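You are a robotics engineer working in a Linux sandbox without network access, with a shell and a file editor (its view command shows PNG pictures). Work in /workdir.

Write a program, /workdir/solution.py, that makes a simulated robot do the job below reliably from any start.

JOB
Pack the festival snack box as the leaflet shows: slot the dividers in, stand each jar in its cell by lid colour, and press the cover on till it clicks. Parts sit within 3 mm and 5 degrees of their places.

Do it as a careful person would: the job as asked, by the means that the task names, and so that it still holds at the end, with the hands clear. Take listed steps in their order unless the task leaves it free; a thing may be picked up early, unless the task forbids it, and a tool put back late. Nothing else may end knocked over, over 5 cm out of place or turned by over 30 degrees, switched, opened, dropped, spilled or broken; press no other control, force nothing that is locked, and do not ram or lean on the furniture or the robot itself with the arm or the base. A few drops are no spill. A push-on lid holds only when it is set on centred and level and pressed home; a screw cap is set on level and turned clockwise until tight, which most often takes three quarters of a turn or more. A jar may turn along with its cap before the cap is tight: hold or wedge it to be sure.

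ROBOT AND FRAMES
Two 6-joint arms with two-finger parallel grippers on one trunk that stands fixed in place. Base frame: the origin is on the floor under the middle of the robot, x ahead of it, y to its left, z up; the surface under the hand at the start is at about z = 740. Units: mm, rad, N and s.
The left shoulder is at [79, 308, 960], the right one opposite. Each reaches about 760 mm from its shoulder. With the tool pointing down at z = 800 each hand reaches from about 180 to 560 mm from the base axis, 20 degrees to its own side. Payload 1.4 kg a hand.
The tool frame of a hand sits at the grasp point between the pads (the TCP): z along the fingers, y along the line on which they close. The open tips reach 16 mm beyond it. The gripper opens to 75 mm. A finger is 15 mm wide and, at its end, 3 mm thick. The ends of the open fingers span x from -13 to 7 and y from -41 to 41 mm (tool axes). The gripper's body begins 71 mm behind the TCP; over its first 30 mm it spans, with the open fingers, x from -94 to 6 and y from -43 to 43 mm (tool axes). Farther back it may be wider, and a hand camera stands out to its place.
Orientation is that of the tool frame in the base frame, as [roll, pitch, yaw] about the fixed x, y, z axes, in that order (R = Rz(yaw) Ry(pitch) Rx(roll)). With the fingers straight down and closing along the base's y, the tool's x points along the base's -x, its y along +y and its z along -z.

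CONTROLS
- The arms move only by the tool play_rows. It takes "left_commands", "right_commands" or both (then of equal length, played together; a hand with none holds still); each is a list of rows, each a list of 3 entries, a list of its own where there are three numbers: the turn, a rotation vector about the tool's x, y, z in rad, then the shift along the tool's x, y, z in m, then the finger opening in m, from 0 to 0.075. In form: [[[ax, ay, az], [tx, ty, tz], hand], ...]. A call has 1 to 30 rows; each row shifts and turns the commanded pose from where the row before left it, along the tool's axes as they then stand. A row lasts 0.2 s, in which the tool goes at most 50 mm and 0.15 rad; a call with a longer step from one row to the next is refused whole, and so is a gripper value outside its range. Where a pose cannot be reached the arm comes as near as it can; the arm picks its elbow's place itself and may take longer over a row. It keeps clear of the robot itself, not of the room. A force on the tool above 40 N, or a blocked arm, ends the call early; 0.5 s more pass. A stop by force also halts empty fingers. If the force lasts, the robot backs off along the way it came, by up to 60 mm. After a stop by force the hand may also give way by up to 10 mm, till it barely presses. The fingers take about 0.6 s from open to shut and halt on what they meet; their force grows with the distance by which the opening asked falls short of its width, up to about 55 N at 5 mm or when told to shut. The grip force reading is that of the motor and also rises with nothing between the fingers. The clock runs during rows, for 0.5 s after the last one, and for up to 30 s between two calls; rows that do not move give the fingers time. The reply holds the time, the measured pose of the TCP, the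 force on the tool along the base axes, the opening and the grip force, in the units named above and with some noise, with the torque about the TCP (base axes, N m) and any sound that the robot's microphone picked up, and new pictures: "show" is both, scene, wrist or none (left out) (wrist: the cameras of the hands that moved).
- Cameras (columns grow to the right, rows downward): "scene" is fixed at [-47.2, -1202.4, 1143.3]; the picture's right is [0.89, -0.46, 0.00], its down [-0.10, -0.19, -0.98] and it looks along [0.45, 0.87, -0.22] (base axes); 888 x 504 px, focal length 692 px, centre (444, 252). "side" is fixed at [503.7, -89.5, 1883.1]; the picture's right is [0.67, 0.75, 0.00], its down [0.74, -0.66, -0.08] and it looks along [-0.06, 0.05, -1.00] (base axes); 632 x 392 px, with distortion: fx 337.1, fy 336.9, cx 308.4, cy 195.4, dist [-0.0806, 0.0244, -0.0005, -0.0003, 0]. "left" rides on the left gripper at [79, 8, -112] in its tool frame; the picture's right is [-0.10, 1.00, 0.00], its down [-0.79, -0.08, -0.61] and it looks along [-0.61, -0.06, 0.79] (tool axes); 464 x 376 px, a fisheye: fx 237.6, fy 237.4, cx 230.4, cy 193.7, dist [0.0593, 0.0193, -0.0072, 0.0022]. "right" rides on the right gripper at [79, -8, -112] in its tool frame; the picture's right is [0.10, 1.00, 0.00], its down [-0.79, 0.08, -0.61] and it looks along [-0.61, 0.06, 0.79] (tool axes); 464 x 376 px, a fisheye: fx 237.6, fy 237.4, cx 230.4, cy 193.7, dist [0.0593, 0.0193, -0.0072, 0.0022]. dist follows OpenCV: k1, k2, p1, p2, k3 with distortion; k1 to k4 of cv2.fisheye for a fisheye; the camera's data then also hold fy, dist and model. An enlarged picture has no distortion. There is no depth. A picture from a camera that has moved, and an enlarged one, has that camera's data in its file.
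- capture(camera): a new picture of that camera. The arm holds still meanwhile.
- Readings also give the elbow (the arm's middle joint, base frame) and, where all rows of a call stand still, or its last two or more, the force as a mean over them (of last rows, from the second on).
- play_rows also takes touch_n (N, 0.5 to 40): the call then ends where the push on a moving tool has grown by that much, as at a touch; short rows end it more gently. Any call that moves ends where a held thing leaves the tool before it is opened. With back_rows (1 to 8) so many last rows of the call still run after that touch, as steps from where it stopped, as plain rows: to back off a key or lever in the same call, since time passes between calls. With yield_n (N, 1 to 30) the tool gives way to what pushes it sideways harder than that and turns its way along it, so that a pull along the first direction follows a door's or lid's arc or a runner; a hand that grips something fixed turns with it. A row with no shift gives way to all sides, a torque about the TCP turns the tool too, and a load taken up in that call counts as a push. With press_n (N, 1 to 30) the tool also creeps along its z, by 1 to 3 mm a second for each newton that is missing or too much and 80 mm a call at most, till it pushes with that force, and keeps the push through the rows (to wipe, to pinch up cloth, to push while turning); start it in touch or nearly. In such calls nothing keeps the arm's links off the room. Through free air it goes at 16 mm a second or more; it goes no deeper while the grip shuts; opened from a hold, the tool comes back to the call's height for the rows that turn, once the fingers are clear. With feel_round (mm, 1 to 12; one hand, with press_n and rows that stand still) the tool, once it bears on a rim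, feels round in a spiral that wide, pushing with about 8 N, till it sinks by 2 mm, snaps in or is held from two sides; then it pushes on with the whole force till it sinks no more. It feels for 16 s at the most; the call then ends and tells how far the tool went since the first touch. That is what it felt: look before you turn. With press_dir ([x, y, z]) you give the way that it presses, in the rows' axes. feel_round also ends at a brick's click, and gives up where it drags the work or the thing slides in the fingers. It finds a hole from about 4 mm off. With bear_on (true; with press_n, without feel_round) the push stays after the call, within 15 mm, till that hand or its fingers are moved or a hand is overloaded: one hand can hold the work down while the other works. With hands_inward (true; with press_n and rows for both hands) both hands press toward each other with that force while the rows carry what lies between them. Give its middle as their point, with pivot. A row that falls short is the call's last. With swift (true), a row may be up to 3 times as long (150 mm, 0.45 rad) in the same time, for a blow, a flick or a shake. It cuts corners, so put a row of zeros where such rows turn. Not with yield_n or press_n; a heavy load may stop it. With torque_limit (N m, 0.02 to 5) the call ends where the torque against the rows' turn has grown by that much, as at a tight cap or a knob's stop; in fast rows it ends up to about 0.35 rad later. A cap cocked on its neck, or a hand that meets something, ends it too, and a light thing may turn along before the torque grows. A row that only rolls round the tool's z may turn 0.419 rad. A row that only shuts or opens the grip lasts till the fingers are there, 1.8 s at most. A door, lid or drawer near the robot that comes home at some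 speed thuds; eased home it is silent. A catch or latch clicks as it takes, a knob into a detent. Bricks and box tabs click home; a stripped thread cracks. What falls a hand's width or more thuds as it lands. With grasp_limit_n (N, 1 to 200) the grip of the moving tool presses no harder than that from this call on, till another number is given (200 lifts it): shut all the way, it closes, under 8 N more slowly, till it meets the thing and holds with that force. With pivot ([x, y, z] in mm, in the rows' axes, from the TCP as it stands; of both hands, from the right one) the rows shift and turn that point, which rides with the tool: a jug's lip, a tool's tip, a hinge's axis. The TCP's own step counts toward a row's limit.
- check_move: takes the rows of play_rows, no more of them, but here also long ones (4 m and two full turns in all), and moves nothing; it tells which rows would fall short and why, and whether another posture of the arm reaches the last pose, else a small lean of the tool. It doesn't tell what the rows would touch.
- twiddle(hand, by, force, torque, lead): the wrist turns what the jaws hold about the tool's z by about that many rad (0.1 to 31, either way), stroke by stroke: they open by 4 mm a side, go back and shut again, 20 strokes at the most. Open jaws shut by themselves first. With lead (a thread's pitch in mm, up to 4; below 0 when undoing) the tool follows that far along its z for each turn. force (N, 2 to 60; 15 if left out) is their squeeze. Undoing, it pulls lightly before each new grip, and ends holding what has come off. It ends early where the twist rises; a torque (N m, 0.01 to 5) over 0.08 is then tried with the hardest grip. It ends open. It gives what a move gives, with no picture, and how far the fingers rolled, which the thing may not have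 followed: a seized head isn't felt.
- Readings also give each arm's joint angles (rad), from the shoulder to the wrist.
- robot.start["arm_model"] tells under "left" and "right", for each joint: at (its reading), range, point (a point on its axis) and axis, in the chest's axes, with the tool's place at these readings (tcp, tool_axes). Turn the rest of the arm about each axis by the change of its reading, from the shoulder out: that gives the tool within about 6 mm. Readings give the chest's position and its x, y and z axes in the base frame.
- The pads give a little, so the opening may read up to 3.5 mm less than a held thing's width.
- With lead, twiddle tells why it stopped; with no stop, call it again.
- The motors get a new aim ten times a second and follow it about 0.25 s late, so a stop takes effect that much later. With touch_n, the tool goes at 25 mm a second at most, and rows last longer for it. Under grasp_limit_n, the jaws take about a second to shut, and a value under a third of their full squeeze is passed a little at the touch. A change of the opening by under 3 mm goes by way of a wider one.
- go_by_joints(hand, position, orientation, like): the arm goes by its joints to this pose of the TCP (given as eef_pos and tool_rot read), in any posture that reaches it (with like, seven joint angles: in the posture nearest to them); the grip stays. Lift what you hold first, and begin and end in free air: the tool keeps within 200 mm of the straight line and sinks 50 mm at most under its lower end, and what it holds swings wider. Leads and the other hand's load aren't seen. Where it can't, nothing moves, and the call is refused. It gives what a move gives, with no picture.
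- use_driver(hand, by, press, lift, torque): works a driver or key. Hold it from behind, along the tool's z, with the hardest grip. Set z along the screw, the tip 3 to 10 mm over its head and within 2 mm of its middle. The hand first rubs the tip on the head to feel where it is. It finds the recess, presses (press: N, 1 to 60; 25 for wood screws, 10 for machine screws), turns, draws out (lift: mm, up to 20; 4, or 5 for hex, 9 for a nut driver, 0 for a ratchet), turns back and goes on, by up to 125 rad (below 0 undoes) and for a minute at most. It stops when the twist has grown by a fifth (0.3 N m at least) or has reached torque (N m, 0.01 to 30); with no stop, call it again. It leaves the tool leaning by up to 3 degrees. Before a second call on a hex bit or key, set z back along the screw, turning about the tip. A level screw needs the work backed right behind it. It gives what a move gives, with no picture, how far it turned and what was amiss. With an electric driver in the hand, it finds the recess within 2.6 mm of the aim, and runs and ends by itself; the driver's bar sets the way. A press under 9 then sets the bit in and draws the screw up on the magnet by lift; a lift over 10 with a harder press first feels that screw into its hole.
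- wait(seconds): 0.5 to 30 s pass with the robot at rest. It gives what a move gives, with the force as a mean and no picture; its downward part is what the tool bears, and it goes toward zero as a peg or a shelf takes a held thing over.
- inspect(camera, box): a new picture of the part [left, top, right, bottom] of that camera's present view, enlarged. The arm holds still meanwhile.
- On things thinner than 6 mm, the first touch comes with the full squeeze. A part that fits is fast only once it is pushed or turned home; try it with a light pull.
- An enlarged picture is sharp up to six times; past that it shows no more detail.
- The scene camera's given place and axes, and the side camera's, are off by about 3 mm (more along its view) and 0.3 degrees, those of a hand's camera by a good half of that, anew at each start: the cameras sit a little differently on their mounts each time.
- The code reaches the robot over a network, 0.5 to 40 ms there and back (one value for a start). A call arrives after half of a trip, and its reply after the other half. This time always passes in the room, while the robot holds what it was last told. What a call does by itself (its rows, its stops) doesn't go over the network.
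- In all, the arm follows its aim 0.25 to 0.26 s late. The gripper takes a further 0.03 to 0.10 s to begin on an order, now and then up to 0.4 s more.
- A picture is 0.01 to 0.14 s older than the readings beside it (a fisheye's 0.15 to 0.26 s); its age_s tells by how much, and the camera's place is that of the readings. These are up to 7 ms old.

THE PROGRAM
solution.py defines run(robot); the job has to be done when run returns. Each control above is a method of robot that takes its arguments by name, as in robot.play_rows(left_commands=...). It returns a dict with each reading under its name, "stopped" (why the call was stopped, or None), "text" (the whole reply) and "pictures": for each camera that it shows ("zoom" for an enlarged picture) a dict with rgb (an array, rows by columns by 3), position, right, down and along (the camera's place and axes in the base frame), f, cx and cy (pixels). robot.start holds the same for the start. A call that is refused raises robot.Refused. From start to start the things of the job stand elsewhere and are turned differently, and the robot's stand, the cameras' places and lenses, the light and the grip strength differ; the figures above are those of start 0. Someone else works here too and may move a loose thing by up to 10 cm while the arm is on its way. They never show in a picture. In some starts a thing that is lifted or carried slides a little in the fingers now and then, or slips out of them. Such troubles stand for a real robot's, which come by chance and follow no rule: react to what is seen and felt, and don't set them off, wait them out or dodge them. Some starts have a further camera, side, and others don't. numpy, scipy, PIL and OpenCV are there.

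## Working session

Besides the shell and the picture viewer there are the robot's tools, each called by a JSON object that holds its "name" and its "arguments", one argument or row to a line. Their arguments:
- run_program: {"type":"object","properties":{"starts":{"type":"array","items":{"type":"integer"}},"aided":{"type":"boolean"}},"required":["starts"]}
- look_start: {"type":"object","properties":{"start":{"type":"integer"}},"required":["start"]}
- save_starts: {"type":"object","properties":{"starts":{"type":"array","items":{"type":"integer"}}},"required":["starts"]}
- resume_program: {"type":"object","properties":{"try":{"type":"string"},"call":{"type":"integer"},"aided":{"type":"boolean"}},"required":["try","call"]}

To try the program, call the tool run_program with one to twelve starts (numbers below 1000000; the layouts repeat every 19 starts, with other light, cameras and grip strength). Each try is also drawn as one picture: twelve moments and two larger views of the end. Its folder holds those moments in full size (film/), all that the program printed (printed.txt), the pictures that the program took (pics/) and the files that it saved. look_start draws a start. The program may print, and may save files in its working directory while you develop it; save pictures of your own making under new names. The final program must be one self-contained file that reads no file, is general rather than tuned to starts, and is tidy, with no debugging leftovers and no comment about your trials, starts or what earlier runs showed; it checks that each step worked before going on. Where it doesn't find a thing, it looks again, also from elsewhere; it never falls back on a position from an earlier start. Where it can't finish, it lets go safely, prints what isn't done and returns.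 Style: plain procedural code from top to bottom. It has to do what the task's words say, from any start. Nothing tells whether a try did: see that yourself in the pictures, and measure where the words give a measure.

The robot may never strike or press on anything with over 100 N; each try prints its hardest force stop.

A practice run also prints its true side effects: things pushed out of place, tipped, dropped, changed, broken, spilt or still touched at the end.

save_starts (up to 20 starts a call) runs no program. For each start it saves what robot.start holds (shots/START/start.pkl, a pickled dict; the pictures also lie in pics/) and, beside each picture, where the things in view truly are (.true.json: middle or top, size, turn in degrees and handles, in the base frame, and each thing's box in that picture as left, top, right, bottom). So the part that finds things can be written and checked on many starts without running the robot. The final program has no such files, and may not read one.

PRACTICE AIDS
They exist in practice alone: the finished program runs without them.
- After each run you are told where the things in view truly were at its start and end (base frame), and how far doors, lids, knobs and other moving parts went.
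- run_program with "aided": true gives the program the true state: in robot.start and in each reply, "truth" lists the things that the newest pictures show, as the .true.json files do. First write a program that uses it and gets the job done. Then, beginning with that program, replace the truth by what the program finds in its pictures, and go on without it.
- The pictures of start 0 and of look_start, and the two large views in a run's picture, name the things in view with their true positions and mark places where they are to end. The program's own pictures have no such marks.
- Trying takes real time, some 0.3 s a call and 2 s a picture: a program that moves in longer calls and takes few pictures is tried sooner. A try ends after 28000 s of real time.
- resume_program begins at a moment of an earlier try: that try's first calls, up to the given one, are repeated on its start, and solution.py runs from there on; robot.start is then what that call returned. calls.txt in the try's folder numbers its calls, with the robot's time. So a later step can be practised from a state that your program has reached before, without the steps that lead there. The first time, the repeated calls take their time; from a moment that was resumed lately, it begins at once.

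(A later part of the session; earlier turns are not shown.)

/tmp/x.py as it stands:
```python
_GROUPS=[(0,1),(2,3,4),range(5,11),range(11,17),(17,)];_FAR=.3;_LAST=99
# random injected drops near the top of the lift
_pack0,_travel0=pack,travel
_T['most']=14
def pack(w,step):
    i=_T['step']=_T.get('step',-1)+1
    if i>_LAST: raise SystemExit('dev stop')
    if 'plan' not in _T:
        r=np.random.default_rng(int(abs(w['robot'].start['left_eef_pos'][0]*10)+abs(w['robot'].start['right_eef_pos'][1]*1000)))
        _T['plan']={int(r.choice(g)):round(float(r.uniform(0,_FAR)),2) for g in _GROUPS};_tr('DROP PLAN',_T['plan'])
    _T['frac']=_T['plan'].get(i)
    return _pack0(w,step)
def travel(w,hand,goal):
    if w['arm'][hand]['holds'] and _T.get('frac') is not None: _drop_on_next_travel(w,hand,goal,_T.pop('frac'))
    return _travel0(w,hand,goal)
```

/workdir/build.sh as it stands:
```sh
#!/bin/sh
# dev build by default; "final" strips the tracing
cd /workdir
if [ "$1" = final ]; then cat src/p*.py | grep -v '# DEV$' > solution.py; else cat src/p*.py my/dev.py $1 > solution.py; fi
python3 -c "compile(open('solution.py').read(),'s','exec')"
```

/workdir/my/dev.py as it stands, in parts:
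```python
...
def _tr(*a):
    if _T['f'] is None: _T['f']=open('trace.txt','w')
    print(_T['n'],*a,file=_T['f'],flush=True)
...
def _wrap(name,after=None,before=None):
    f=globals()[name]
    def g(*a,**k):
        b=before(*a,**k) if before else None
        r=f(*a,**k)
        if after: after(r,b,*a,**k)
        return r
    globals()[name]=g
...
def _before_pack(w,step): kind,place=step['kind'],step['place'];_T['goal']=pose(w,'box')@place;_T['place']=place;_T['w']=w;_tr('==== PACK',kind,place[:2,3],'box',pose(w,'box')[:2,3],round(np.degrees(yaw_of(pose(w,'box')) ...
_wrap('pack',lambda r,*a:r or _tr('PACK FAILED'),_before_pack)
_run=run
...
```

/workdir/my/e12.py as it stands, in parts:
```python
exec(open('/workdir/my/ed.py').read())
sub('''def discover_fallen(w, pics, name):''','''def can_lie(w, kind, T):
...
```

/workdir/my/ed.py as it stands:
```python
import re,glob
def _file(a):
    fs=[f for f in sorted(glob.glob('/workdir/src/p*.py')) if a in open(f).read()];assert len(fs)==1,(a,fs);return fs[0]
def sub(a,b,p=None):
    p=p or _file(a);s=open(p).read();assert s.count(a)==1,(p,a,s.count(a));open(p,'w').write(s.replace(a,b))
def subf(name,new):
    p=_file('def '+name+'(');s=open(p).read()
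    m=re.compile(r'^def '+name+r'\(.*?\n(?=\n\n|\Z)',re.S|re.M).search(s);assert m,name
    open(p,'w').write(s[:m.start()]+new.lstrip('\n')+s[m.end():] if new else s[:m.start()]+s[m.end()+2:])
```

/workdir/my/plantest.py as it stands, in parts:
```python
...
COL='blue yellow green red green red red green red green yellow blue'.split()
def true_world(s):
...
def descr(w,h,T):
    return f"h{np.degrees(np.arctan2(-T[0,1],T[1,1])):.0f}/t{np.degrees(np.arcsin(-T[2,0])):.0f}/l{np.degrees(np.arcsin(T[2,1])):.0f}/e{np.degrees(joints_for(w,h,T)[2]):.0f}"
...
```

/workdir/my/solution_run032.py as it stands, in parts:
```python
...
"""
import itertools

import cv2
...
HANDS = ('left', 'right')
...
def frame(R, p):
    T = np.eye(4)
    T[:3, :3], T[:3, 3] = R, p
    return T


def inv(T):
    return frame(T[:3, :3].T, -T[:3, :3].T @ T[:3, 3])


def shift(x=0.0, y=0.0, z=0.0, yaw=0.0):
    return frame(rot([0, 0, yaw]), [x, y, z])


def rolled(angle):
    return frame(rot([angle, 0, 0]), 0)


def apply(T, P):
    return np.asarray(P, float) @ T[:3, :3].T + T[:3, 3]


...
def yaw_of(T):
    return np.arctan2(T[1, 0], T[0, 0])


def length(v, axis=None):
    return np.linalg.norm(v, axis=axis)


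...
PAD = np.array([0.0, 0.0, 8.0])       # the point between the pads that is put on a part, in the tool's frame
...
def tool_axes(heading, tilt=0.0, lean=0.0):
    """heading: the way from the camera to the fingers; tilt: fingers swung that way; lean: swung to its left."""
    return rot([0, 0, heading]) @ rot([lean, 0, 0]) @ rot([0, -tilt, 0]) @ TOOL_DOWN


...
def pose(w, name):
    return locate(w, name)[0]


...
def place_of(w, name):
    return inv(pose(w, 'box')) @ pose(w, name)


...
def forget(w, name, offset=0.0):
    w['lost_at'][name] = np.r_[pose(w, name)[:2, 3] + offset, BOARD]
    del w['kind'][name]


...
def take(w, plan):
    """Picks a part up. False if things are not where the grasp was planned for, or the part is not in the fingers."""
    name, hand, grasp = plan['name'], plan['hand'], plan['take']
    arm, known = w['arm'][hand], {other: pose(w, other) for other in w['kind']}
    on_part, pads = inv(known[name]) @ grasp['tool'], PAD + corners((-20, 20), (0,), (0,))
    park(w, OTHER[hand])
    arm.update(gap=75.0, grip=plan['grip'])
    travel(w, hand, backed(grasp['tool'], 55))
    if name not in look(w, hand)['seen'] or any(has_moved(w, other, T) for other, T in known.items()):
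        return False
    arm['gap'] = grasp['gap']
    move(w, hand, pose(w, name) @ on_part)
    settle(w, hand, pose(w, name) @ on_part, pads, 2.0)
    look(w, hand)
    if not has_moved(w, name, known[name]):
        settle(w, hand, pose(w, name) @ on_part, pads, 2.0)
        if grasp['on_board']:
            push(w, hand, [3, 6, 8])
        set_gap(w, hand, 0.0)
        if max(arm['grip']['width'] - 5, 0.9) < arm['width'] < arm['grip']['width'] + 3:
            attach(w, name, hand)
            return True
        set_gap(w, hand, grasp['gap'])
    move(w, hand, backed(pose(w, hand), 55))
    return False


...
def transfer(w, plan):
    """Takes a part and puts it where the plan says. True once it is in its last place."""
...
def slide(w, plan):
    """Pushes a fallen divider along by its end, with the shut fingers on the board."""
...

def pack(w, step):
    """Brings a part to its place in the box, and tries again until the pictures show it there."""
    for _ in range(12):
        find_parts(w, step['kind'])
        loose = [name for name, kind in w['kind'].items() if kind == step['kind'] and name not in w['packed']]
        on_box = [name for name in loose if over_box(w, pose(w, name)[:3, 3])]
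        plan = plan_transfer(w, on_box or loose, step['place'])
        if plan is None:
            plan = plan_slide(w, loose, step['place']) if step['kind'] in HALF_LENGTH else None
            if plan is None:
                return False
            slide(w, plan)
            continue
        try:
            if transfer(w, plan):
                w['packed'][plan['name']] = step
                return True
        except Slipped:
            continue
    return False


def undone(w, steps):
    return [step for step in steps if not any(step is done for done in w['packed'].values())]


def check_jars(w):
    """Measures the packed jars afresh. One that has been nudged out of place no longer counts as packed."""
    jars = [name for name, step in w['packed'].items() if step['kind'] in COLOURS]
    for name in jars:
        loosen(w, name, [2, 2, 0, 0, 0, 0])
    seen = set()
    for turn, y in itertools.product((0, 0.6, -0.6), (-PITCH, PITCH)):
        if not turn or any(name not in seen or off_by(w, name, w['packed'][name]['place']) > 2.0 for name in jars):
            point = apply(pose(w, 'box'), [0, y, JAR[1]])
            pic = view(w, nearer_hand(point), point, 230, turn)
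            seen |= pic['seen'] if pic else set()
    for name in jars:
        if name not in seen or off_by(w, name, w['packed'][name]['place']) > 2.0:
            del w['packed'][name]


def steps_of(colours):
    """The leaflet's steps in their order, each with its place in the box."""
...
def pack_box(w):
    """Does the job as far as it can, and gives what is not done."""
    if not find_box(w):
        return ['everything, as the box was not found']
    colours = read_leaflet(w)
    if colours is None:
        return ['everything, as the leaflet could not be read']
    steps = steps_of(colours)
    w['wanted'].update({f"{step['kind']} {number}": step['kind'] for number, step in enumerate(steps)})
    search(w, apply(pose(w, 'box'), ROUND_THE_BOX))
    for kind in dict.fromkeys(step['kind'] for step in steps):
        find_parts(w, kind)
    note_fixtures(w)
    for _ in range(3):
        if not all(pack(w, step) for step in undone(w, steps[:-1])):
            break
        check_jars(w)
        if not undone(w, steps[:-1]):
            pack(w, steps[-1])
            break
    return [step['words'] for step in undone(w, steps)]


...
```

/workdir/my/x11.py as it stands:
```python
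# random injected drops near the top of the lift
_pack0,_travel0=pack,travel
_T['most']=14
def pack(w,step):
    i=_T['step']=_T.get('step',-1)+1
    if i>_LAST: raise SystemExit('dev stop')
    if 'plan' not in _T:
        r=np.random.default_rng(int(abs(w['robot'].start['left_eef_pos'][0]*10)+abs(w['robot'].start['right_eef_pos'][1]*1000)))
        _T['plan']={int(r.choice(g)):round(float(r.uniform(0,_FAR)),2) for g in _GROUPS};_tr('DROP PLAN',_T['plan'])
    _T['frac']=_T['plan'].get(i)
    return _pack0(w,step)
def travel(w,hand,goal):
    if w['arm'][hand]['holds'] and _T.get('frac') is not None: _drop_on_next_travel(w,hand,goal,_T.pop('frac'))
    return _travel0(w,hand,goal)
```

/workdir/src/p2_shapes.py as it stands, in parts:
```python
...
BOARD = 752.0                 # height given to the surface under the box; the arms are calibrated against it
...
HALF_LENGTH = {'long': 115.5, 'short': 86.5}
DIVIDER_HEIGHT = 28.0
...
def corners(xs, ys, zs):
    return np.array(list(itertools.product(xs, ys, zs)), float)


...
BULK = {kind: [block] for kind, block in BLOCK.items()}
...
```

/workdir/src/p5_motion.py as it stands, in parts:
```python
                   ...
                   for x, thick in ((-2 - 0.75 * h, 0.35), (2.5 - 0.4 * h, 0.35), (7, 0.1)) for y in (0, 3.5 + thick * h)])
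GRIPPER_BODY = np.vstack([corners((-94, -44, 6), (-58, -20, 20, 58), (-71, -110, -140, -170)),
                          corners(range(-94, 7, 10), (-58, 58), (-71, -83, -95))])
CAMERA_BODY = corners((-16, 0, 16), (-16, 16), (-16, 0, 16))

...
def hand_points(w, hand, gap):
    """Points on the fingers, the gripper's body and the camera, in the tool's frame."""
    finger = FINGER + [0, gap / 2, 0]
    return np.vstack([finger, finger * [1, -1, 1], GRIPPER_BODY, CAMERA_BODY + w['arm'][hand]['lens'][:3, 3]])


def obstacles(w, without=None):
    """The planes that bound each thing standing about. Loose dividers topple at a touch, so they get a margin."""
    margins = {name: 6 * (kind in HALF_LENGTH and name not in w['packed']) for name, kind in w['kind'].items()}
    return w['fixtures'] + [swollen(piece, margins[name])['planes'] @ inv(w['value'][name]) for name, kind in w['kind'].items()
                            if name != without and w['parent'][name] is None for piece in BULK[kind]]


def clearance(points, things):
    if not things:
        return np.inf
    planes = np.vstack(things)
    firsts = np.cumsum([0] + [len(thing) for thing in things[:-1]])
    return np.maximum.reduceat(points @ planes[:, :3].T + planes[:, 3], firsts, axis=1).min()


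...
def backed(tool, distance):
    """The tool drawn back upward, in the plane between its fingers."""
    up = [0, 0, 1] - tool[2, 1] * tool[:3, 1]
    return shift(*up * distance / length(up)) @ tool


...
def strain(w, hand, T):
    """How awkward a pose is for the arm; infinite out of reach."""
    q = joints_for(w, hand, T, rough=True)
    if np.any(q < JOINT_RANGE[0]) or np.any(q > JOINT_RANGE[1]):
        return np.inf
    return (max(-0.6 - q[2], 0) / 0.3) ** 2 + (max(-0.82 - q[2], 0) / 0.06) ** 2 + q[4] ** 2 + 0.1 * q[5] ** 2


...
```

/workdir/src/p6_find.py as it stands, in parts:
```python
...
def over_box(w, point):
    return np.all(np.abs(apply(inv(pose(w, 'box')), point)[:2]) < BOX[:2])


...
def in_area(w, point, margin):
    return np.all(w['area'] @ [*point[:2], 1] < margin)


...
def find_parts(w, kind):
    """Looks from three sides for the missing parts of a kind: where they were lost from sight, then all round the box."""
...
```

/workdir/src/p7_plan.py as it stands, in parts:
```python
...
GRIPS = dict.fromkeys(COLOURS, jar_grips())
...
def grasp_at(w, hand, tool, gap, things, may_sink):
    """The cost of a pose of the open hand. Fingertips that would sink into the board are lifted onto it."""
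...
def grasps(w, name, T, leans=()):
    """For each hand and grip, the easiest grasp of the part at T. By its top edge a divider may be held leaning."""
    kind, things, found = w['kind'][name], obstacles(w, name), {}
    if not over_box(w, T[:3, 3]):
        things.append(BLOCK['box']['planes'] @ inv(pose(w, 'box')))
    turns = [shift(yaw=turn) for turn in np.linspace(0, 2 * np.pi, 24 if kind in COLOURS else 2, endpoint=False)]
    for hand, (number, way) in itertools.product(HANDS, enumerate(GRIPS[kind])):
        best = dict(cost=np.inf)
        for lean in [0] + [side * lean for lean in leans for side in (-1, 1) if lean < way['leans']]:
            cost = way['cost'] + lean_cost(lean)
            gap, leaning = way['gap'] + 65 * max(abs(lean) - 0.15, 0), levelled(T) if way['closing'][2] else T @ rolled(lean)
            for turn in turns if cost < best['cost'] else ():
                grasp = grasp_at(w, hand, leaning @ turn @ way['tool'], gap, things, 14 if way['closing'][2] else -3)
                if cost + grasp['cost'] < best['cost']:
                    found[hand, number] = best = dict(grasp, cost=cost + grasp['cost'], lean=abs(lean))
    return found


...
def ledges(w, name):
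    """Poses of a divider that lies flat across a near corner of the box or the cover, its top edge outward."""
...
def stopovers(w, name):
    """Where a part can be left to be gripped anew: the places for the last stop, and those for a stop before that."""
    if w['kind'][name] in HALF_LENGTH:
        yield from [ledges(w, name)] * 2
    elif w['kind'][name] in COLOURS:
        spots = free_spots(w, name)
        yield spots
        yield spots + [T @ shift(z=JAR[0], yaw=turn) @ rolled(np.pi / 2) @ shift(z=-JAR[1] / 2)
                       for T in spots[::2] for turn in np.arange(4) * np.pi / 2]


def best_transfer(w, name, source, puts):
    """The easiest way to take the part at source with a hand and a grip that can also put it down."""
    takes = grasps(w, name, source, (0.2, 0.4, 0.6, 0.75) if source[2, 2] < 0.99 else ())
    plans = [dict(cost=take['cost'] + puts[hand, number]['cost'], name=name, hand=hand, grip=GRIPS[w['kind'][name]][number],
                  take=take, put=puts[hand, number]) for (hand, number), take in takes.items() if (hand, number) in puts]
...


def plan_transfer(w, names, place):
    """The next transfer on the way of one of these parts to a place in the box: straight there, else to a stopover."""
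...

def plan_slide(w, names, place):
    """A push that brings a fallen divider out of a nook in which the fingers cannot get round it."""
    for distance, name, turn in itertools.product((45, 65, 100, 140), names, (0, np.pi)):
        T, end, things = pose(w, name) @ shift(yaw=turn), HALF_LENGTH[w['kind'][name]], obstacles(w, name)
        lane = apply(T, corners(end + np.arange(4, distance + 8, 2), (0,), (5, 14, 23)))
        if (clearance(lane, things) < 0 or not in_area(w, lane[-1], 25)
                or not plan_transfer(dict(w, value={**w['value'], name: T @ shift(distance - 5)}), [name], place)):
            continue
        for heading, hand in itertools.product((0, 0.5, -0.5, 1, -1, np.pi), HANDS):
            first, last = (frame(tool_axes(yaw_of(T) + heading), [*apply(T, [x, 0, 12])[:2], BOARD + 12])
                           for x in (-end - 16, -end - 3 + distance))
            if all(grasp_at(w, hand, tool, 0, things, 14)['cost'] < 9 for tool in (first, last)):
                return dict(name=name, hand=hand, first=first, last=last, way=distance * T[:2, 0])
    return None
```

```bash
cd /workdir && cat > my/e13.py <<'E'
exec(open('/workdir/my/ed.py').read())
sub('''GRIPPER_BODY = np.vstack([corners((-94, -44, 6), (-58, -20, 20, 58), (-71, -110, -140, -170)),
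                          corners(range(-94, 7, 10), (-58, 58), (-71, -83, -95))])
''','''GRIPPER_BODY = np.vstack([corners(range(-94, 7, 10), (-48, -16, 16, 48), (-71,)),
                          corners((-94, -44, 6), (-58, -20, 20, 58), (-105, -135, -165))])
''')
subf('obstacles','''
def obstacles(w, without=None):
    """The planes that bound each thing standing about. A divider in its rack topples at a touch, so it gets a margin."""
    things = list(w['fixtures'])
    for name, kind in w['kind'].items():
        if name != without and w['parent'][name] is None:
            T = w['value'][name]
            racked = kind in HALF_LENGTH and name not in w['packed'] and T[2, 2] > 0.9
            things += [piece['planes'] @ np.diag([1, 0.2 if racked else 1, 1, 1]) @ inv(T) for piece in BULK[kind]]
    return [planes / length(planes[:, :3], 1)[:, None] for planes in things]
''')
E
python my/e13.py; export OMP_NUM_THREADS=1 OPENBLAS_NUM_THREADS=1; (timeout 500 python my/rec.py S 0 1 3 7 6 11| sed -E 's/\[h[^]]*\]\]//g' > /tmp/f3.txt) & (timeout 560 python my/rec.py L 0 6 16 | sed -E 's/\[h[^]]*\]\]//g' > /tmp/f2.txt); wait; grep -h NONE /tmp/f2.txt /tmp/f3.txt; wc -l /tmp/f2.txt /tmp/f3.txt
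```

```text
0 long (-60, 0, 34.5) 80 90 18 s -NONE
0 long (-40, 0, 5.5) 90 90 3 s -NONE
6 long (-60, 0, 34.5) 80 90 8 s -NONE
6 long (-40, 0, 5.5) 90 90 3 s -NONE
16 long (-114, -4, 1.5) -90 90 35 s  slide l[ 0 -45.]-NONE
1 short (-106, 232, 13) 92 33 22 s  .-NONE
  42 /tmp/f2.txt
  48 /tmp/f3.txt
  90 total
```

```bash
cd /workdir && cat > my/n7.py <<'E'
import sys;__name__='x'
exec(open('/workdir/my/plantest.py').read())
R=np.radians;S=steps_of(COL)
for s,i,c,yaw,roll in ((0,0,(-60,0,34.5),80,90),(0,0,(-40,0,5.5),90,90),(16,1,(-114,-4,1.5),-90,90),(1,1,(-114,-4,1.5),-90,90),(1,1,(-105,0,14),90,50),(1,4,(-106,232,13),92,33)):
    w=true_world(s)
    for st in S[:i+1]:
        names=sorted([n for n in w['kind'] if w['kind'][n]==st['kind'] and n not in w['packed']],key=lambda n:-pose(w,n)[0,3])
        if st is not S[i] and names: w['value'][names[0]]=pose(w,'box')@st['place'];w['packed'][names[0]]=st
    n=names[0];T=w['value'][n]=pose(w,'box')@shift(*c,R(yaw))@rolled(R(roll))@shift(z=-14);k=w['kind'][n]
    def show(g): return ' '.join(f"{h[0]}{j}:{v['cost']:.0f}x{apply(GRIPS[k][j]['tool'],PAD)[0]:.0f}{descr(w,h,v['tool'])}" for (h,j),v in sorted(g.items(),key=lambda kv:kv[1]['cost'])[:5])
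    g=grasps(w,n,T,(0.2,0.4,0.6,0.75));print('##',s,c,yaw,roll,len(g),show(g))
    puts=grasps(w,n,pose(w,'box')@S[i]['place'],np.arange(1,6)*.03)
    print('   ledges',[((inv(pose(w,'box'))@L)[:2,3].round().tolist(),bool(best_transfer(w,n,L,puts)),''.join(sorted({h[0] for h,_ in grasps(w,n,L)}))) for L in ledges(w,n)])
    end=HALF_LENGTH[k]
    for d,turn in itertools.product((45,100),(0,np.pi)) if not g else ():
        U=T@shift(yaw=turn);lane = apply(U, corners(end + np.arange(4, d + 8, 2), (0,), (5, 14, 23)));things=obstacles(w,n)
        push=[(hand[0],heading) for heading, hand in itertools.product((0, 0.5, -0.5, 1, -1, np.pi), HANDS) if all(grasp_at(w,hand,frame(tool_axes(yaw_of(U) + heading), [*apply(U, [x, 0, 12])[:2], BOARD + 12]),0,things,14)['cost']<9 for x in (-end - 16, -end - 3 + d))]
        print('   slide',(d*U[:2,0]).round(),round(clearance(lane,things)),in_area(w,lane[-1],25),push,show(grasps(w,n,U@shift(d-5),(0.2,0.4,0.6,0.75))))
E
python my/n7.py
```

```text
## 0 (-60, 0, 34.5) 80 90 31 l96:3x-20h80/t-17/l-0/e-36 l106:3x-74h80/t-0/l-0/e-38 l98:3x-74h80/t-17/l-0/e-30 l82:4x-74h-100/t17/l0/e-40 l108:4x-92h80/t-0/l-0/e-36
   ledges [([-53.0, 195.0], False, 'l'), ([-45.0, 184.0], False, 'l'), ([-64.0, 203.0], False, 'l'), ([-53.0, 202.0], False, 'l'), ([-46.0, 195.0], False, 'l'), ([-53.0, 385.0], False, 'l'), ([-64.0, 377.0], False, 'l'), ([-45.0, 396.0], False, 'l'), ([-46.0, 385.0], False, 'l'), ([-53.0, 378.0], False, 'l')]
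## 0 (-40, 0, 5.5) 90 90 16 l106:3x-74h90/t-0/l-0/e-35 r75:3x74h-90/t0/l0/e-35 l82:3x-74h-90/t17/l0/e-38 r115:3x74h90/t17/l-0/e-38 l88:4x-20h-90/t34/l0/e-31
   ledges [([-53.0, 195.0], False, 'l'), ([-45.0, 184.0], False, 'l'), ([-64.0, 203.0], False, 'l'), ([-53.0, 202.0], False, 'l'), ([-46.0, 195.0], False, 'l'), ([-53.0, 385.0], False, 'l'), ([-64.0, 377.0], False, 'l'), ([-45.0, 396.0], False, 'l'), ([-46.0, 385.0], False, 'l'), ([-53.0, 378.0], False, 'l')]
## 16 (-114, -4, 1.5) -90 90 0 
   ledges [([-53.0, 195.0], False, 'l'), ([-45.0, 184.0], False, 'l'), ([-64.0, 203.0], True, 'l'), ([-53.0, 202.0], False, 'l'), ([-46.0, 195.0], True, 'l'), ([-53.0, 385.0], True, 'l'), ([-64.0, 377.0], True, 'l'), ([-45.0, 396.0], True, 'l'), ([-46.0, 385.0], True, 'l'), ([-53.0, 378.0], True, 'l')]
   slide [  0. -45.] 1 True [('l', 0), ('l', -0.5), ('l', 1), ('l', 3.141592653589793)] l116:10x-92h-90/t17/l-0/e-31 l114:10x-74h-90/t17/l-0/e-25 l124:14x-92h-90/t34/l-0/e-9
   slide [-0. 45.] 14 True [('r', 0.5), ('r', 1)] l119:6x106h-90/t17/l-0/e10 l87:6x106h90/t17/l0/e7 l77:8x92h90/t0/l0/e10 l79:8x106h90/t0/l0/e11 l127:9x106h-90/t34/l-0/e10
   slide [   0. -100.] 0 True [('l', 0), ('l', -0.5), ('l', 1), ('l', 3.141592653589793)] l112:8x-20h-90/t17/l-0/e-26
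   slide [ -0. 100.] -2 True [] l107:3x74h-90/t-0/l-0/e8 l115:4x74h-90/t17/l-0/e11 l99:5x74h-90/t-17/l-0/e2 l75:6x74h90/t0/l0/e11 l83:7x74h90/t17/l0/e9
## 1 (-114, -4, 1.5) -90 90 0 
   ledges [([-53.0, 195.0], False, 'l'), ([-45.0, 184.0], False, 'l'), ([-64.0, 203.0], True, 'l'), ([-53.0, 202.0], False, 'l'), ([-46.0, 195.0], True, 'l'), ([-53.0, 385.0], True, 'l'), ([-64.0, 377.0], True, 'l'), ([-45.0, 396.0], True, 'l'), ([-46.0, 385.0], True, 'l'), ([-53.0, 378.0], True, 'l')]
   slide [  0. -45.] -1 True [('l', 0), ('l', -0.5), ('l', 1), ('l', 3.141592653589793)] l114:10x-74h-90/t17/l-0/e-12
   slide [-0. 45.] 14 True [] l119:6x106h-90/t17/l-0/e10 l87:6x106h90/t17/l0/e9 l77:8x92h90/t0/l0/e10 l79:8x106h90/t0/l0/e11 l127:9x106h-90/t34/l-0/e7
   slide [   0. -100.] -1 True [('l', 0), ('l', -0.5), ('l', 1), ('l', 3.141592653589793)] l112:8x-20h-90/t17/l-0/e-13
   slide [ -0. 100.] -2 True [] l107:3x74h-90/t-0/l-0/e10 l115:4x74h-90/t17/l-0/e10 l99:5x74h-90/t-17/l-0/e7 l75:6x74h90/t0/l0/e10 l83:7x74h90/t17/l0/e11
## 1 (-105, 0, 14) 90 50 0 
   ledges [([-53.0, 195.0], False, 'l'), ([-45.0, 184.0], False, 'l'), ([-64.0, 203.0], True, 'l'), ([-53.0, 202.0], False, 'l'), ([-46.0, 195.0], True, 'l'), ([-53.0, 385.0], True, 'l'), ([-64.0, 377.0], True, 'l'), ([-45.0, 396.0], True, 'l'), ([-46.0, 385.0], True, 'l'), ([-53.0, 378.0], True, 'l')]
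   slide [ 0. 45.] 7 True [] l124:12x-92h90/t31/l-26/e33
   slide [ -0. -45.] -8 True [('l', 0), ('l', -0.5), ('l', 3.141592653589793)] 
   slide [  0. 100.] -4 True [] l90:13x-74h-90/t31/l26/e33 l92:14x-92h-90/t31/l26/e31
   slide [  -0. -100.] -8 True [('l', 0), ('l', -0.5), ('l', 3.141592653589793)] 
## 1 (-106, 232, 13) 92 33 0 
   ledges [([-53.0, 195.0], False, 'l'), ([-45.0, 184.0], False, 'l'), ([-64.0, 203.0], True, 'l'), ([-53.0, 202.0], False, 'l'), ([-46.0, 195.0], True, 'l'), ([-53.0, 385.0], True, 'l'), ([-64.0, 377.0], True, 'l'), ([-45.0, 396.0], True, 'l'), ([-46.0, 385.0], True, 'l'), ([-53.0, 378.0], True, 'l')]
   slide [-2. 45.] 2 True [('l', 0), ('l', -0.5), ('l', 3.141592653589793)] 
   slide [  2. -45.] 5 True [('l', 0), ('l', 0.5), ('l', 1), ('l', 3.141592653589793)] r93:24x66h92/t25/l-43/e-60
   slide [ -3. 100.] 2 True [('l', 0), ('l', -0.5), ('l', 3.141592653589793)] l66:5x-52h92/t-13/l-43/e7 l68:6x-66h92/t-13/l-43/e3 l70:6x-78h92/t-13/l-43/e-1
   slide [   3. -100.] 3 True [('l', 0), ('l', 0.5), ('l', 3.141592653589793)] r87:15x78h92/t13/l-43/e-53 r89:19x12h92/t25/l-43/e-59
```

```bash
cd /workdir && cat > my/e14.py <<'E'
exec(open('/workdir/my/ed.py').read())
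sub('''        yield from [ledges(w, name)] * 2
''','''        spots = ledges(w, name)
        yield spots
        yield spots + [T @ shift(z=DIVIDER_HEIGHT) @ rolled(np.pi) for T in spots]
''')
subf('plan_slide','''
def slides(w, name):
    """The pushes that move a fallen divider along a free lane, the shortest first."""
    end, things = HALF_LENGTH[w['kind'][name]], obstacles(w, name)
    for distance, turn in itertools.product((45, 65, 100, 140), (0, np.pi)):
        T = pose(w, name) @ shift(yaw=turn)
        lane = apply(T, corners(end + np.arange(4, distance + 8, 2), (0,), (5, 14, 23)))
        if clearance(lane, things) < -1.5 or not in_area(w, lane[-1], 25):
            continue
        for heading, hand in itertools.product((0, 0.5, -0.5, 1, -1, np.pi), HANDS):
            first, last = (frame(tool_axes(yaw_of(T) + heading), [*apply(T, [x, 0, 12])[:2], BOARD + 12])
                           for x in (-end - 16, -end - 3 + distance))
            if all(grasp_at(w, hand, tool, 0, things, 14)['cost'] < 9 for tool in (first, last)):
                yield dict(name=name, hand=hand, first=first, last=last, way=distance * T[:2, 0], after=T @ shift(distance - 5))
                break


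def plan_slide(w, names, place):
    """A push that brings a fallen divider out of a nook, if possible to where the fingers are known to get round it."""
    plans = [plan for name in names for plan in slides(w, name)]
    for plan in plans:
        if plan_transfer(dict(w, value={**w['value'], plan['name']: plan['after']}), [plan['name']], place):
            return plan
    return plans[-1] if plans else None
''')
subf('pack','''
def pack(w, step):
    """Brings a part to its place in the box, and tries again until the pictures show it there."""
    for _ in range(10):
        find_parts(w, step['kind'])
        names = [name for name, kind in w['kind'].items() if kind == step['kind'] and name not in w['packed']]
        on_box = [name for name in names if over_box(w, pose(w, name)[:3, 3])]
        if on_box:
            names = [min(on_box, key=lambda name: length((place_of(w, name) - step['place'])[:2, 3]))]
        if plan := plan_transfer(w, names, step['place']):
            with contextlib.suppress(Slipped):
                if transfer(w, plan):
                    w['packed'][plan['name']] = step
                    return
        elif step['kind'] in HALF_LENGTH and (plan := plan_slide(w, names, step['place'])):
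            slide(w, plan)
        else:
            for name in names:
                forget(w, name)
            return
''')
sub('''def check_jars(w):''','''def pack_in_order(w, steps):
    """Does these steps in turn. One that fails comes again after those of its kind right behind it. False if it fails again."""
    for _, group in itertools.groupby(steps, key=lambda step: step['kind']):
        group = list(group)
        for _ in range(2):
            for step in undone(w, group):
                pack(w, step)
        if undone(w, group):
            return False
    return True


def check_jars(w):''')
sub('''        if not all(pack(w, step) for step in undone(w, steps[:-1])):
''','''        if not pack_in_order(w, steps[:-1]):
''')
sub("            pack(w, steps[-1])\n","            pack_in_order(w, steps[-1:])\n")
sub("import itertools\n","import contextlib\nimport itertools\n")
sub("_wrap('pack',lambda r,*a:r or _tr('PACK FAILED'),_before_pack)","_wrap('pack',lambda r,b,w,step:undone(w,[step]) and _tr('PACK FAILED'),_before_pack)",'/workdir/my/dev.py')
E
python my/e14.py; export OMP_NUM_THREADS=1 OPENBLAS_NUM_THREADS=1; (timeout 560 python my/rec.py C 0 1 10 16 | sed -E 's/\[h[^]]*\]\]//g' > /tmp/f3.txt) & (timeout 560 python my/rec.py J 0 1 3 | sed -E 's/\[h[^]]*\]\]//g' > /tmp/f2.txt); wait; cat /tmp/f2.txt /tmp/f3.txt
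```

```text
0 blue (-55, -164, 22) 158 90 10 s  r22.5 l3.8
0 yellow (34, -375, 22) 132 90 10 s  r22.7 l3.9
0 green (-150, -50, 22) 20 90 4 s   r5.8
0 green (-150, -50, 22) 110 90 16 s   l14.4 l4.0
0 red (-40, 20, 54) 110 90 14 s  l21.8 r8.1 r2.3
0 red (-40, 20, 54) 0 90 4 s  r7.7 r2.3
0 red (-58, 29, 38) 0 35 0 s  r3.5
0 red (-58, 29, 38) 90 35 0 s  l9.8
0 red (-58, 29, 38) -90 35 0 s  r9.2
0 red (-29, 0, 58) 0 0 0 s  r2.2
1 blue (-55, -164, 22) 158 90 8 s -NONE
1 yellow (34, -375, 22) 132 90 12 s  r21.5 l4.8
1 green (-150, -50, 22) 20 90 10 s   r5.5 l0.0
1 green (-150, -50, 22) 110 90 16 s   l10.2 l3.9
1 red (-40, 20, 54) 110 90 10 s  l19.1 l4.0
1 red (-40, 20, 54) 0 90 0 s  l10.8
1 red (-58, 29, 38) 0 35 0 s  l2.7
1 red (-58, 29, 38) 90 35 0 s  l2.8
1 red (-58, 29, 38) -90 35 6 s  r4.6 l2.5
1 red (-29, 0, 58) 0 0 0 s  l2.7
3 blue (-55, -164, 22) 158 90 0 s  l19.3
3 yellow (34, -375, 22) 132 90 16 s  r18.6 r3.6
3 green (-150, -50, 22) 20 90 6 s   r5.7
3 green (-150, -50, 22) 110 90 21 s   l9.5 l3.5
3 red (-40, 20, 54) 110 90 13 s  l12.2 l4.3
3 red (-40, 20, 54) 0 90 0 s  r5.4
3 red (-58, 29, 38) 0 35 0 s  r0.9
3 red (-58, 29, 38) 90 35 0 s  l1.9
3 red (-58, 29, 38) -90 35 0 s  r0.9
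3 red (-29, 0, 58) 0 0 1 s  r0.9
0 long (-114, -4, 1.5) 90 90 16 s  slide r[ 0 45.] l44.8 l29.3
0 long (-114, -4, 1.5) -90 90 21 s  slide l[ 0 -45.] l56.8 l38.2 l29.6
0 long (-114, 14, 1.5) 90 90 9 s  l59.0 l41.7 l29.3
0 long (-114, 14, 1.5) -90 90 8 s  l59.3 l42.0 l29.6
0 long (-114, -15, 1.5) 90 90 13 s  slide r[ 0 45.] l47.8 l29.3
0 long (-114, -15, 1.5) -90 90 22 s  slide l[ 0 -45.] l57.0 l38.2 l29.6
1 long (-114, -4, 1.5) 90 90 11 s  slide l[ 0 45.] l40.4 l24.8
1 long (-114, -4, 1.5) -90 90 105 s  slide l[  0 -140.] slide l[  0 -100.] slide r[ -0 140.] slide l[  0 -100.] slide l[ 0 -45.]-LOOP
1 long (-114, 14, 1.5) 90 90 6 s  l51.5 l32.2 l24.8
1 long (-114, 14, 1.5) -90 90 6 s  l54.2 l35.0 l26.3
1 long (-114, -15, 1.5) 90 90 8 s  slide l[ 0 45.] l43.6 l24.8
1 long (-114, -15, 1.5) -90 90 34 s  slide l[ 0 -45.] slide l[  0 -140.] l54.3 l35.0 l26.3
10 long (-114, -4, 1.5) 90 90 10 s  slide r[ 0 45.] l40.4 l24.8
10 long (-114, -4, 1.5) -90 90 14 s  slide l[ 0 -45.] l49.9 l37.0 l28.4
10 long (-114, 14, 1.5) 90 90 2 s  l52.1 l30.2
10 long (-114, 14, 1.5) -90 90 2 s  l44.0 l26.1
10 long (-114, -15, 1.5) 90 90 2 s  l43.7 l26.1
10 long (-114, -15, 1.5) -90 90 2 s  l52.0 l30.2
16 long (-114, -4, 1.5) 90 90 9 s  slide r[ 0 45.] l40.4 l24.8
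16 long (-114, -4, 1.5) -90 90 12 s  slide l[ 0 -45.] l53.9 l35.4 l26.8
16 long (-114, 14, 1.5) 90 90 6 s  l54.4 l37.2 l24.8
16 long (-114, 14, 1.5) -90 90 6 s  l56.3 l39.2 l26.8
16 long (-114, -15, 1.5) 90 90 6 s  l58.0 l39.2 l26.8
16 long (-114, -15, 1.5) -90 90 6 s  l56.0 l37.2 l24.8
```

```bash
cd /workdir && cat > my/e15.py <<'E'
exec(open('/workdir/my/ed.py').read())
sub("return plans[-1] if plans else None","return plans[0] if plans else None")
subf('grasp_at','''
def grasp_at(w, hand, tool, gap, things, flat):
    """The cost of a pose of the open hand. For a flat part the fingertips may go aside a little, or rest on what it lies on."""
    cost = strain(w, hand, tool) if tool[2, 2] < -0.35 else np.inf
    if cost == np.inf:
        return dict(cost=cost)
    points = apply(tool, hand_points(w, hand, gap))
    sunk, options = BOARD - points[:, 2].min(), []
    for aside, lift, enough in ((0, 0, 7), (-3.5, 0, 4), (3.5, 0, 4), (0, 6.5, 0))[:4 if flat else 1]:
        step = aside * tool[:3, 1] + [0, 0, max(sunk, lift)]
        options.append((min(clearance(points + step, things), enough), step, max(sunk, lift) > 0))
    room, step, rests = max(options, key=lambda option: option[0])
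    if room < -1 or sunk > (14 if flat else -3):
        return dict(cost=np.inf)
    cost = max(cost, strain(w, hand, backed(tool, 38))) + ((7 - room) / 3) ** 2 + 5 * tool[2, 1] ** 2
    return dict(cost=cost, tool=shift(*step) @ tool, gap=gap, rests=rests)
''')
sub("gap, things, 14 if way['closing'][2] else -3)","gap, things, way['closing'][2])")
sub("tool, 0, things, 14)['cost']","tool, 0, things, True)['cost']")
sub("grasp['on_board']","grasp['rests']")
E
python my/e15.py; export OMP_NUM_THREADS=1 OPENBLAS_NUM_THREADS=1; (timeout 560 python my/rec.py C 0 1 | sed -E 's/\[h[^]]*\]\]//g' > /tmp/f3.txt) & (timeout 560 python my/rec.py S 0 1 | cut -c1-250 > /tmp/f2.txt); wait; cat /tmp/f2.txt /tmp/f3.txt
```

```text
0 short (-165, 279, 10.5) -90 88 4 s   l28.4[h-90/t-0/l-0/e25 h-25/t-0/l-0/e-9 x52 to[-64 203 38.]] l25.3[h-25/t10/l56/e21 h-0/t17/l0/e-28 x-52 to[ 0 58 4.]]
0 short (-63, 199, 38.5) 40 90 1 s   r31.3[h40/t23/l47/e-31 h-0/t34/l0/e-33 x-52 to[ 0 58 4.]]
0 short (-164, 281, 7) 90 66 3 s   l28.5[h-90/t0/l10/e37 h25/t0/l0/e-7 x-52 to[-64 377 38.]] l25.2[h25/t4/l-67/e14 h-0/t11/l0/e-42 x-52 to[ 0 58 4.]]
0 short (-164, 281, 7) -90 66 14 s   l27.8[h-90/t-0/l-10/e12 h-25/t-0/l-0/e-9 x52 to[-64 203 38.]] l25.3[h-25/t10/l56/e21 h-0/t17/l0/e-28 x-52 to[ 0 58 4.]]
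0 short (-106, 232, 13) -92 33 1 s  l12.1[h88/t16/l-22/e27 h-0/t17/l0/e-29 x-52 to[ 0 58 4.]]
0 short (-106, 232, 13) 92 33 20 s  slide l[ 2 -45.] l55.0[h-88/t-13/l43/e10 h-115/t-17/l-0/e17 x78 to[-78 390 38.]] l33.0[h65/t-0/l0/e-10 h-25/t-0/l-0/e-9 x52 to[-64 203 38.]] l25.3[h-25/t10/l56/e21 h-0/t17/l0/e-28 x-52 to[ 0 58 4.]]
0 short (-2, 8, 33.5) -23 90 0 s  l32.0[h-23/t19/l47/e-30 h-0/t29/l0/e-8 x-52 to[ 0 58 4.]]
0 short (-120, 180, 1.5) 60 90 1 s  l27.6[h60/t-0/l-0/e7 h-25/t-0/l-0/e-9 x52 to[-64 203 38.]] l25.3[h-25/t10/l56/e21 h-0/t17/l0/e-28 x-52 to[ 0 58 4.]]
1 short (-165, 279, 10.5) -90 88 3 s   l27.9[h90/t0/l0/e19 h25/t0/l0/e-31 x-52 to[-64 377 38.]] l24.8[h25/t9/l-67/e-13 h-0/t23/l0/e5 x-52 to[ 0 58 4.]]
1 short (-63, 199, 38.5) 40 90 2 s   l30.7[h40/t-0/l-0/e-8 h-25/t-0/l-0/e-5 x52 to[-64 203 38.]] l28.5[h-25/t-0/l56/e22 h-0/t-0/l0/e-40 x-52 to[ 0 58 4.]]
1 short (-164, 281, 7) 90 66 2 s   l32.3[h90/t-0/l-10/e32 h-25/t-0/l-0/e-1 x66 to[-64 203 38.]] l28.5[h-25/t-0/l56/e22 h-0/t-0/l0/e-40 x-52 to[ 0 58 4.]]
1 short (-164, 281, 7) -90 66 2 s   l28.6[h90/t0/l10/e8 h25/t0/l0/e-24 x-66 to[-64 377 38.]] l24.8[h25/t9/l-67/e-13 h-0/t23/l0/e5 x-52 to[ 0 58 4.]]
1 short (-106, 232, 13) -92 33 1 s  l11.8[h-92/t5/l22/e29 h-0/t6/l0/e-26 x-52 to[ 0 58 4.]]
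1 short (-106, 232, 13) 92 33 22 s  slide l[-2 65.] l38.6[h92/t-13/l-43/e11 h135/t-17/l0/e21 x-66 to[-72 175 38.]] l29.4[h-45/t-0/l-0/e-4 h25/t0/l0/e-24 x-66 to[-64 377 38.]] l24.8[h25/t9/l-67/e-13 h-0/t23/l0/e5 x-52 to[ 0 58 4.]]
1 short (-2, 8, 33.5) -23 90 0 s  l30.5[h-23/t12/l47/e-6 h-0/t17/l0/e-4 x-52 to[ 0 58 4.]]
1 short (-120, 180, 1.5) 60 90 1 s  l30.8[h60/t-0/l-0/e13 h-25/t-0/l-0/e-5 x52 to[-64 203 38.]] l28.5[h-25/t-0/l56/e22 h-0/t-0/l0/e-40 x-52 to[ 0 58 4.]]
0 long (-114, -4, 1.5) 90 90 13 s  slide r[ 0 45.] l44.8 l29.3
0 long (-114, -4, 1.5) -90 90 10 s  slide l[ 0 -45.] l55.0 l29.6
0 long (-114, 14, 1.5) 90 90 7 s  l57.6 l40.3 l29.3
0 long (-114, 14, 1.5) -90 90 7 s  l58.3 l41.0 l29.6
0 long (-114, -15, 1.5) 90 90 12 s  slide r[ 0 45.] l47.8 l29.3
0 long (-114, -15, 1.5) -90 90 14 s  slide l[ 0 -45.] l57.0 l38.2 l29.6
1 long (-114, -4, 1.5) 90 90 10 s  slide l[ 0 45.] l40.4 l24.8
1 long (-114, -4, 1.5) -90 90 19 s  slide l[ 0 -45.] l53.4 l34.9 l26.3
1 long (-114, 14, 1.5) 90 90 8 s  l51.5 l32.2 l24.8
1 long (-114, 14, 1.5) -90 90 8 s  l54.2 l35.0 l26.3
1 long (-114, -15, 1.5) 90 90 9 s  slide l[ 0 45.] l43.6 l24.8
1 long (-114, -15, 1.5) -90 90 86 s  slide l[ 0 -45.] slide l[ 0 -45.] slide l[  0 -100.] slide l[ 0 -45.] slide l[ 0 -65.]-LOOP
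```

```bash
cd /workdir && echo '_GROUPS=[(0,),(1,),(2,3),(4,),(5,6,7),(8,9,10),(11,12,13)];_FAR=.35;_LAST=99' > /tmp/x.py; cat my/x11.py >> /tmp/x.py; echo "_T['most']=20" >> /tmp/x.py; ./build.sh /tmp/x.py
```

```text
(no output)
```

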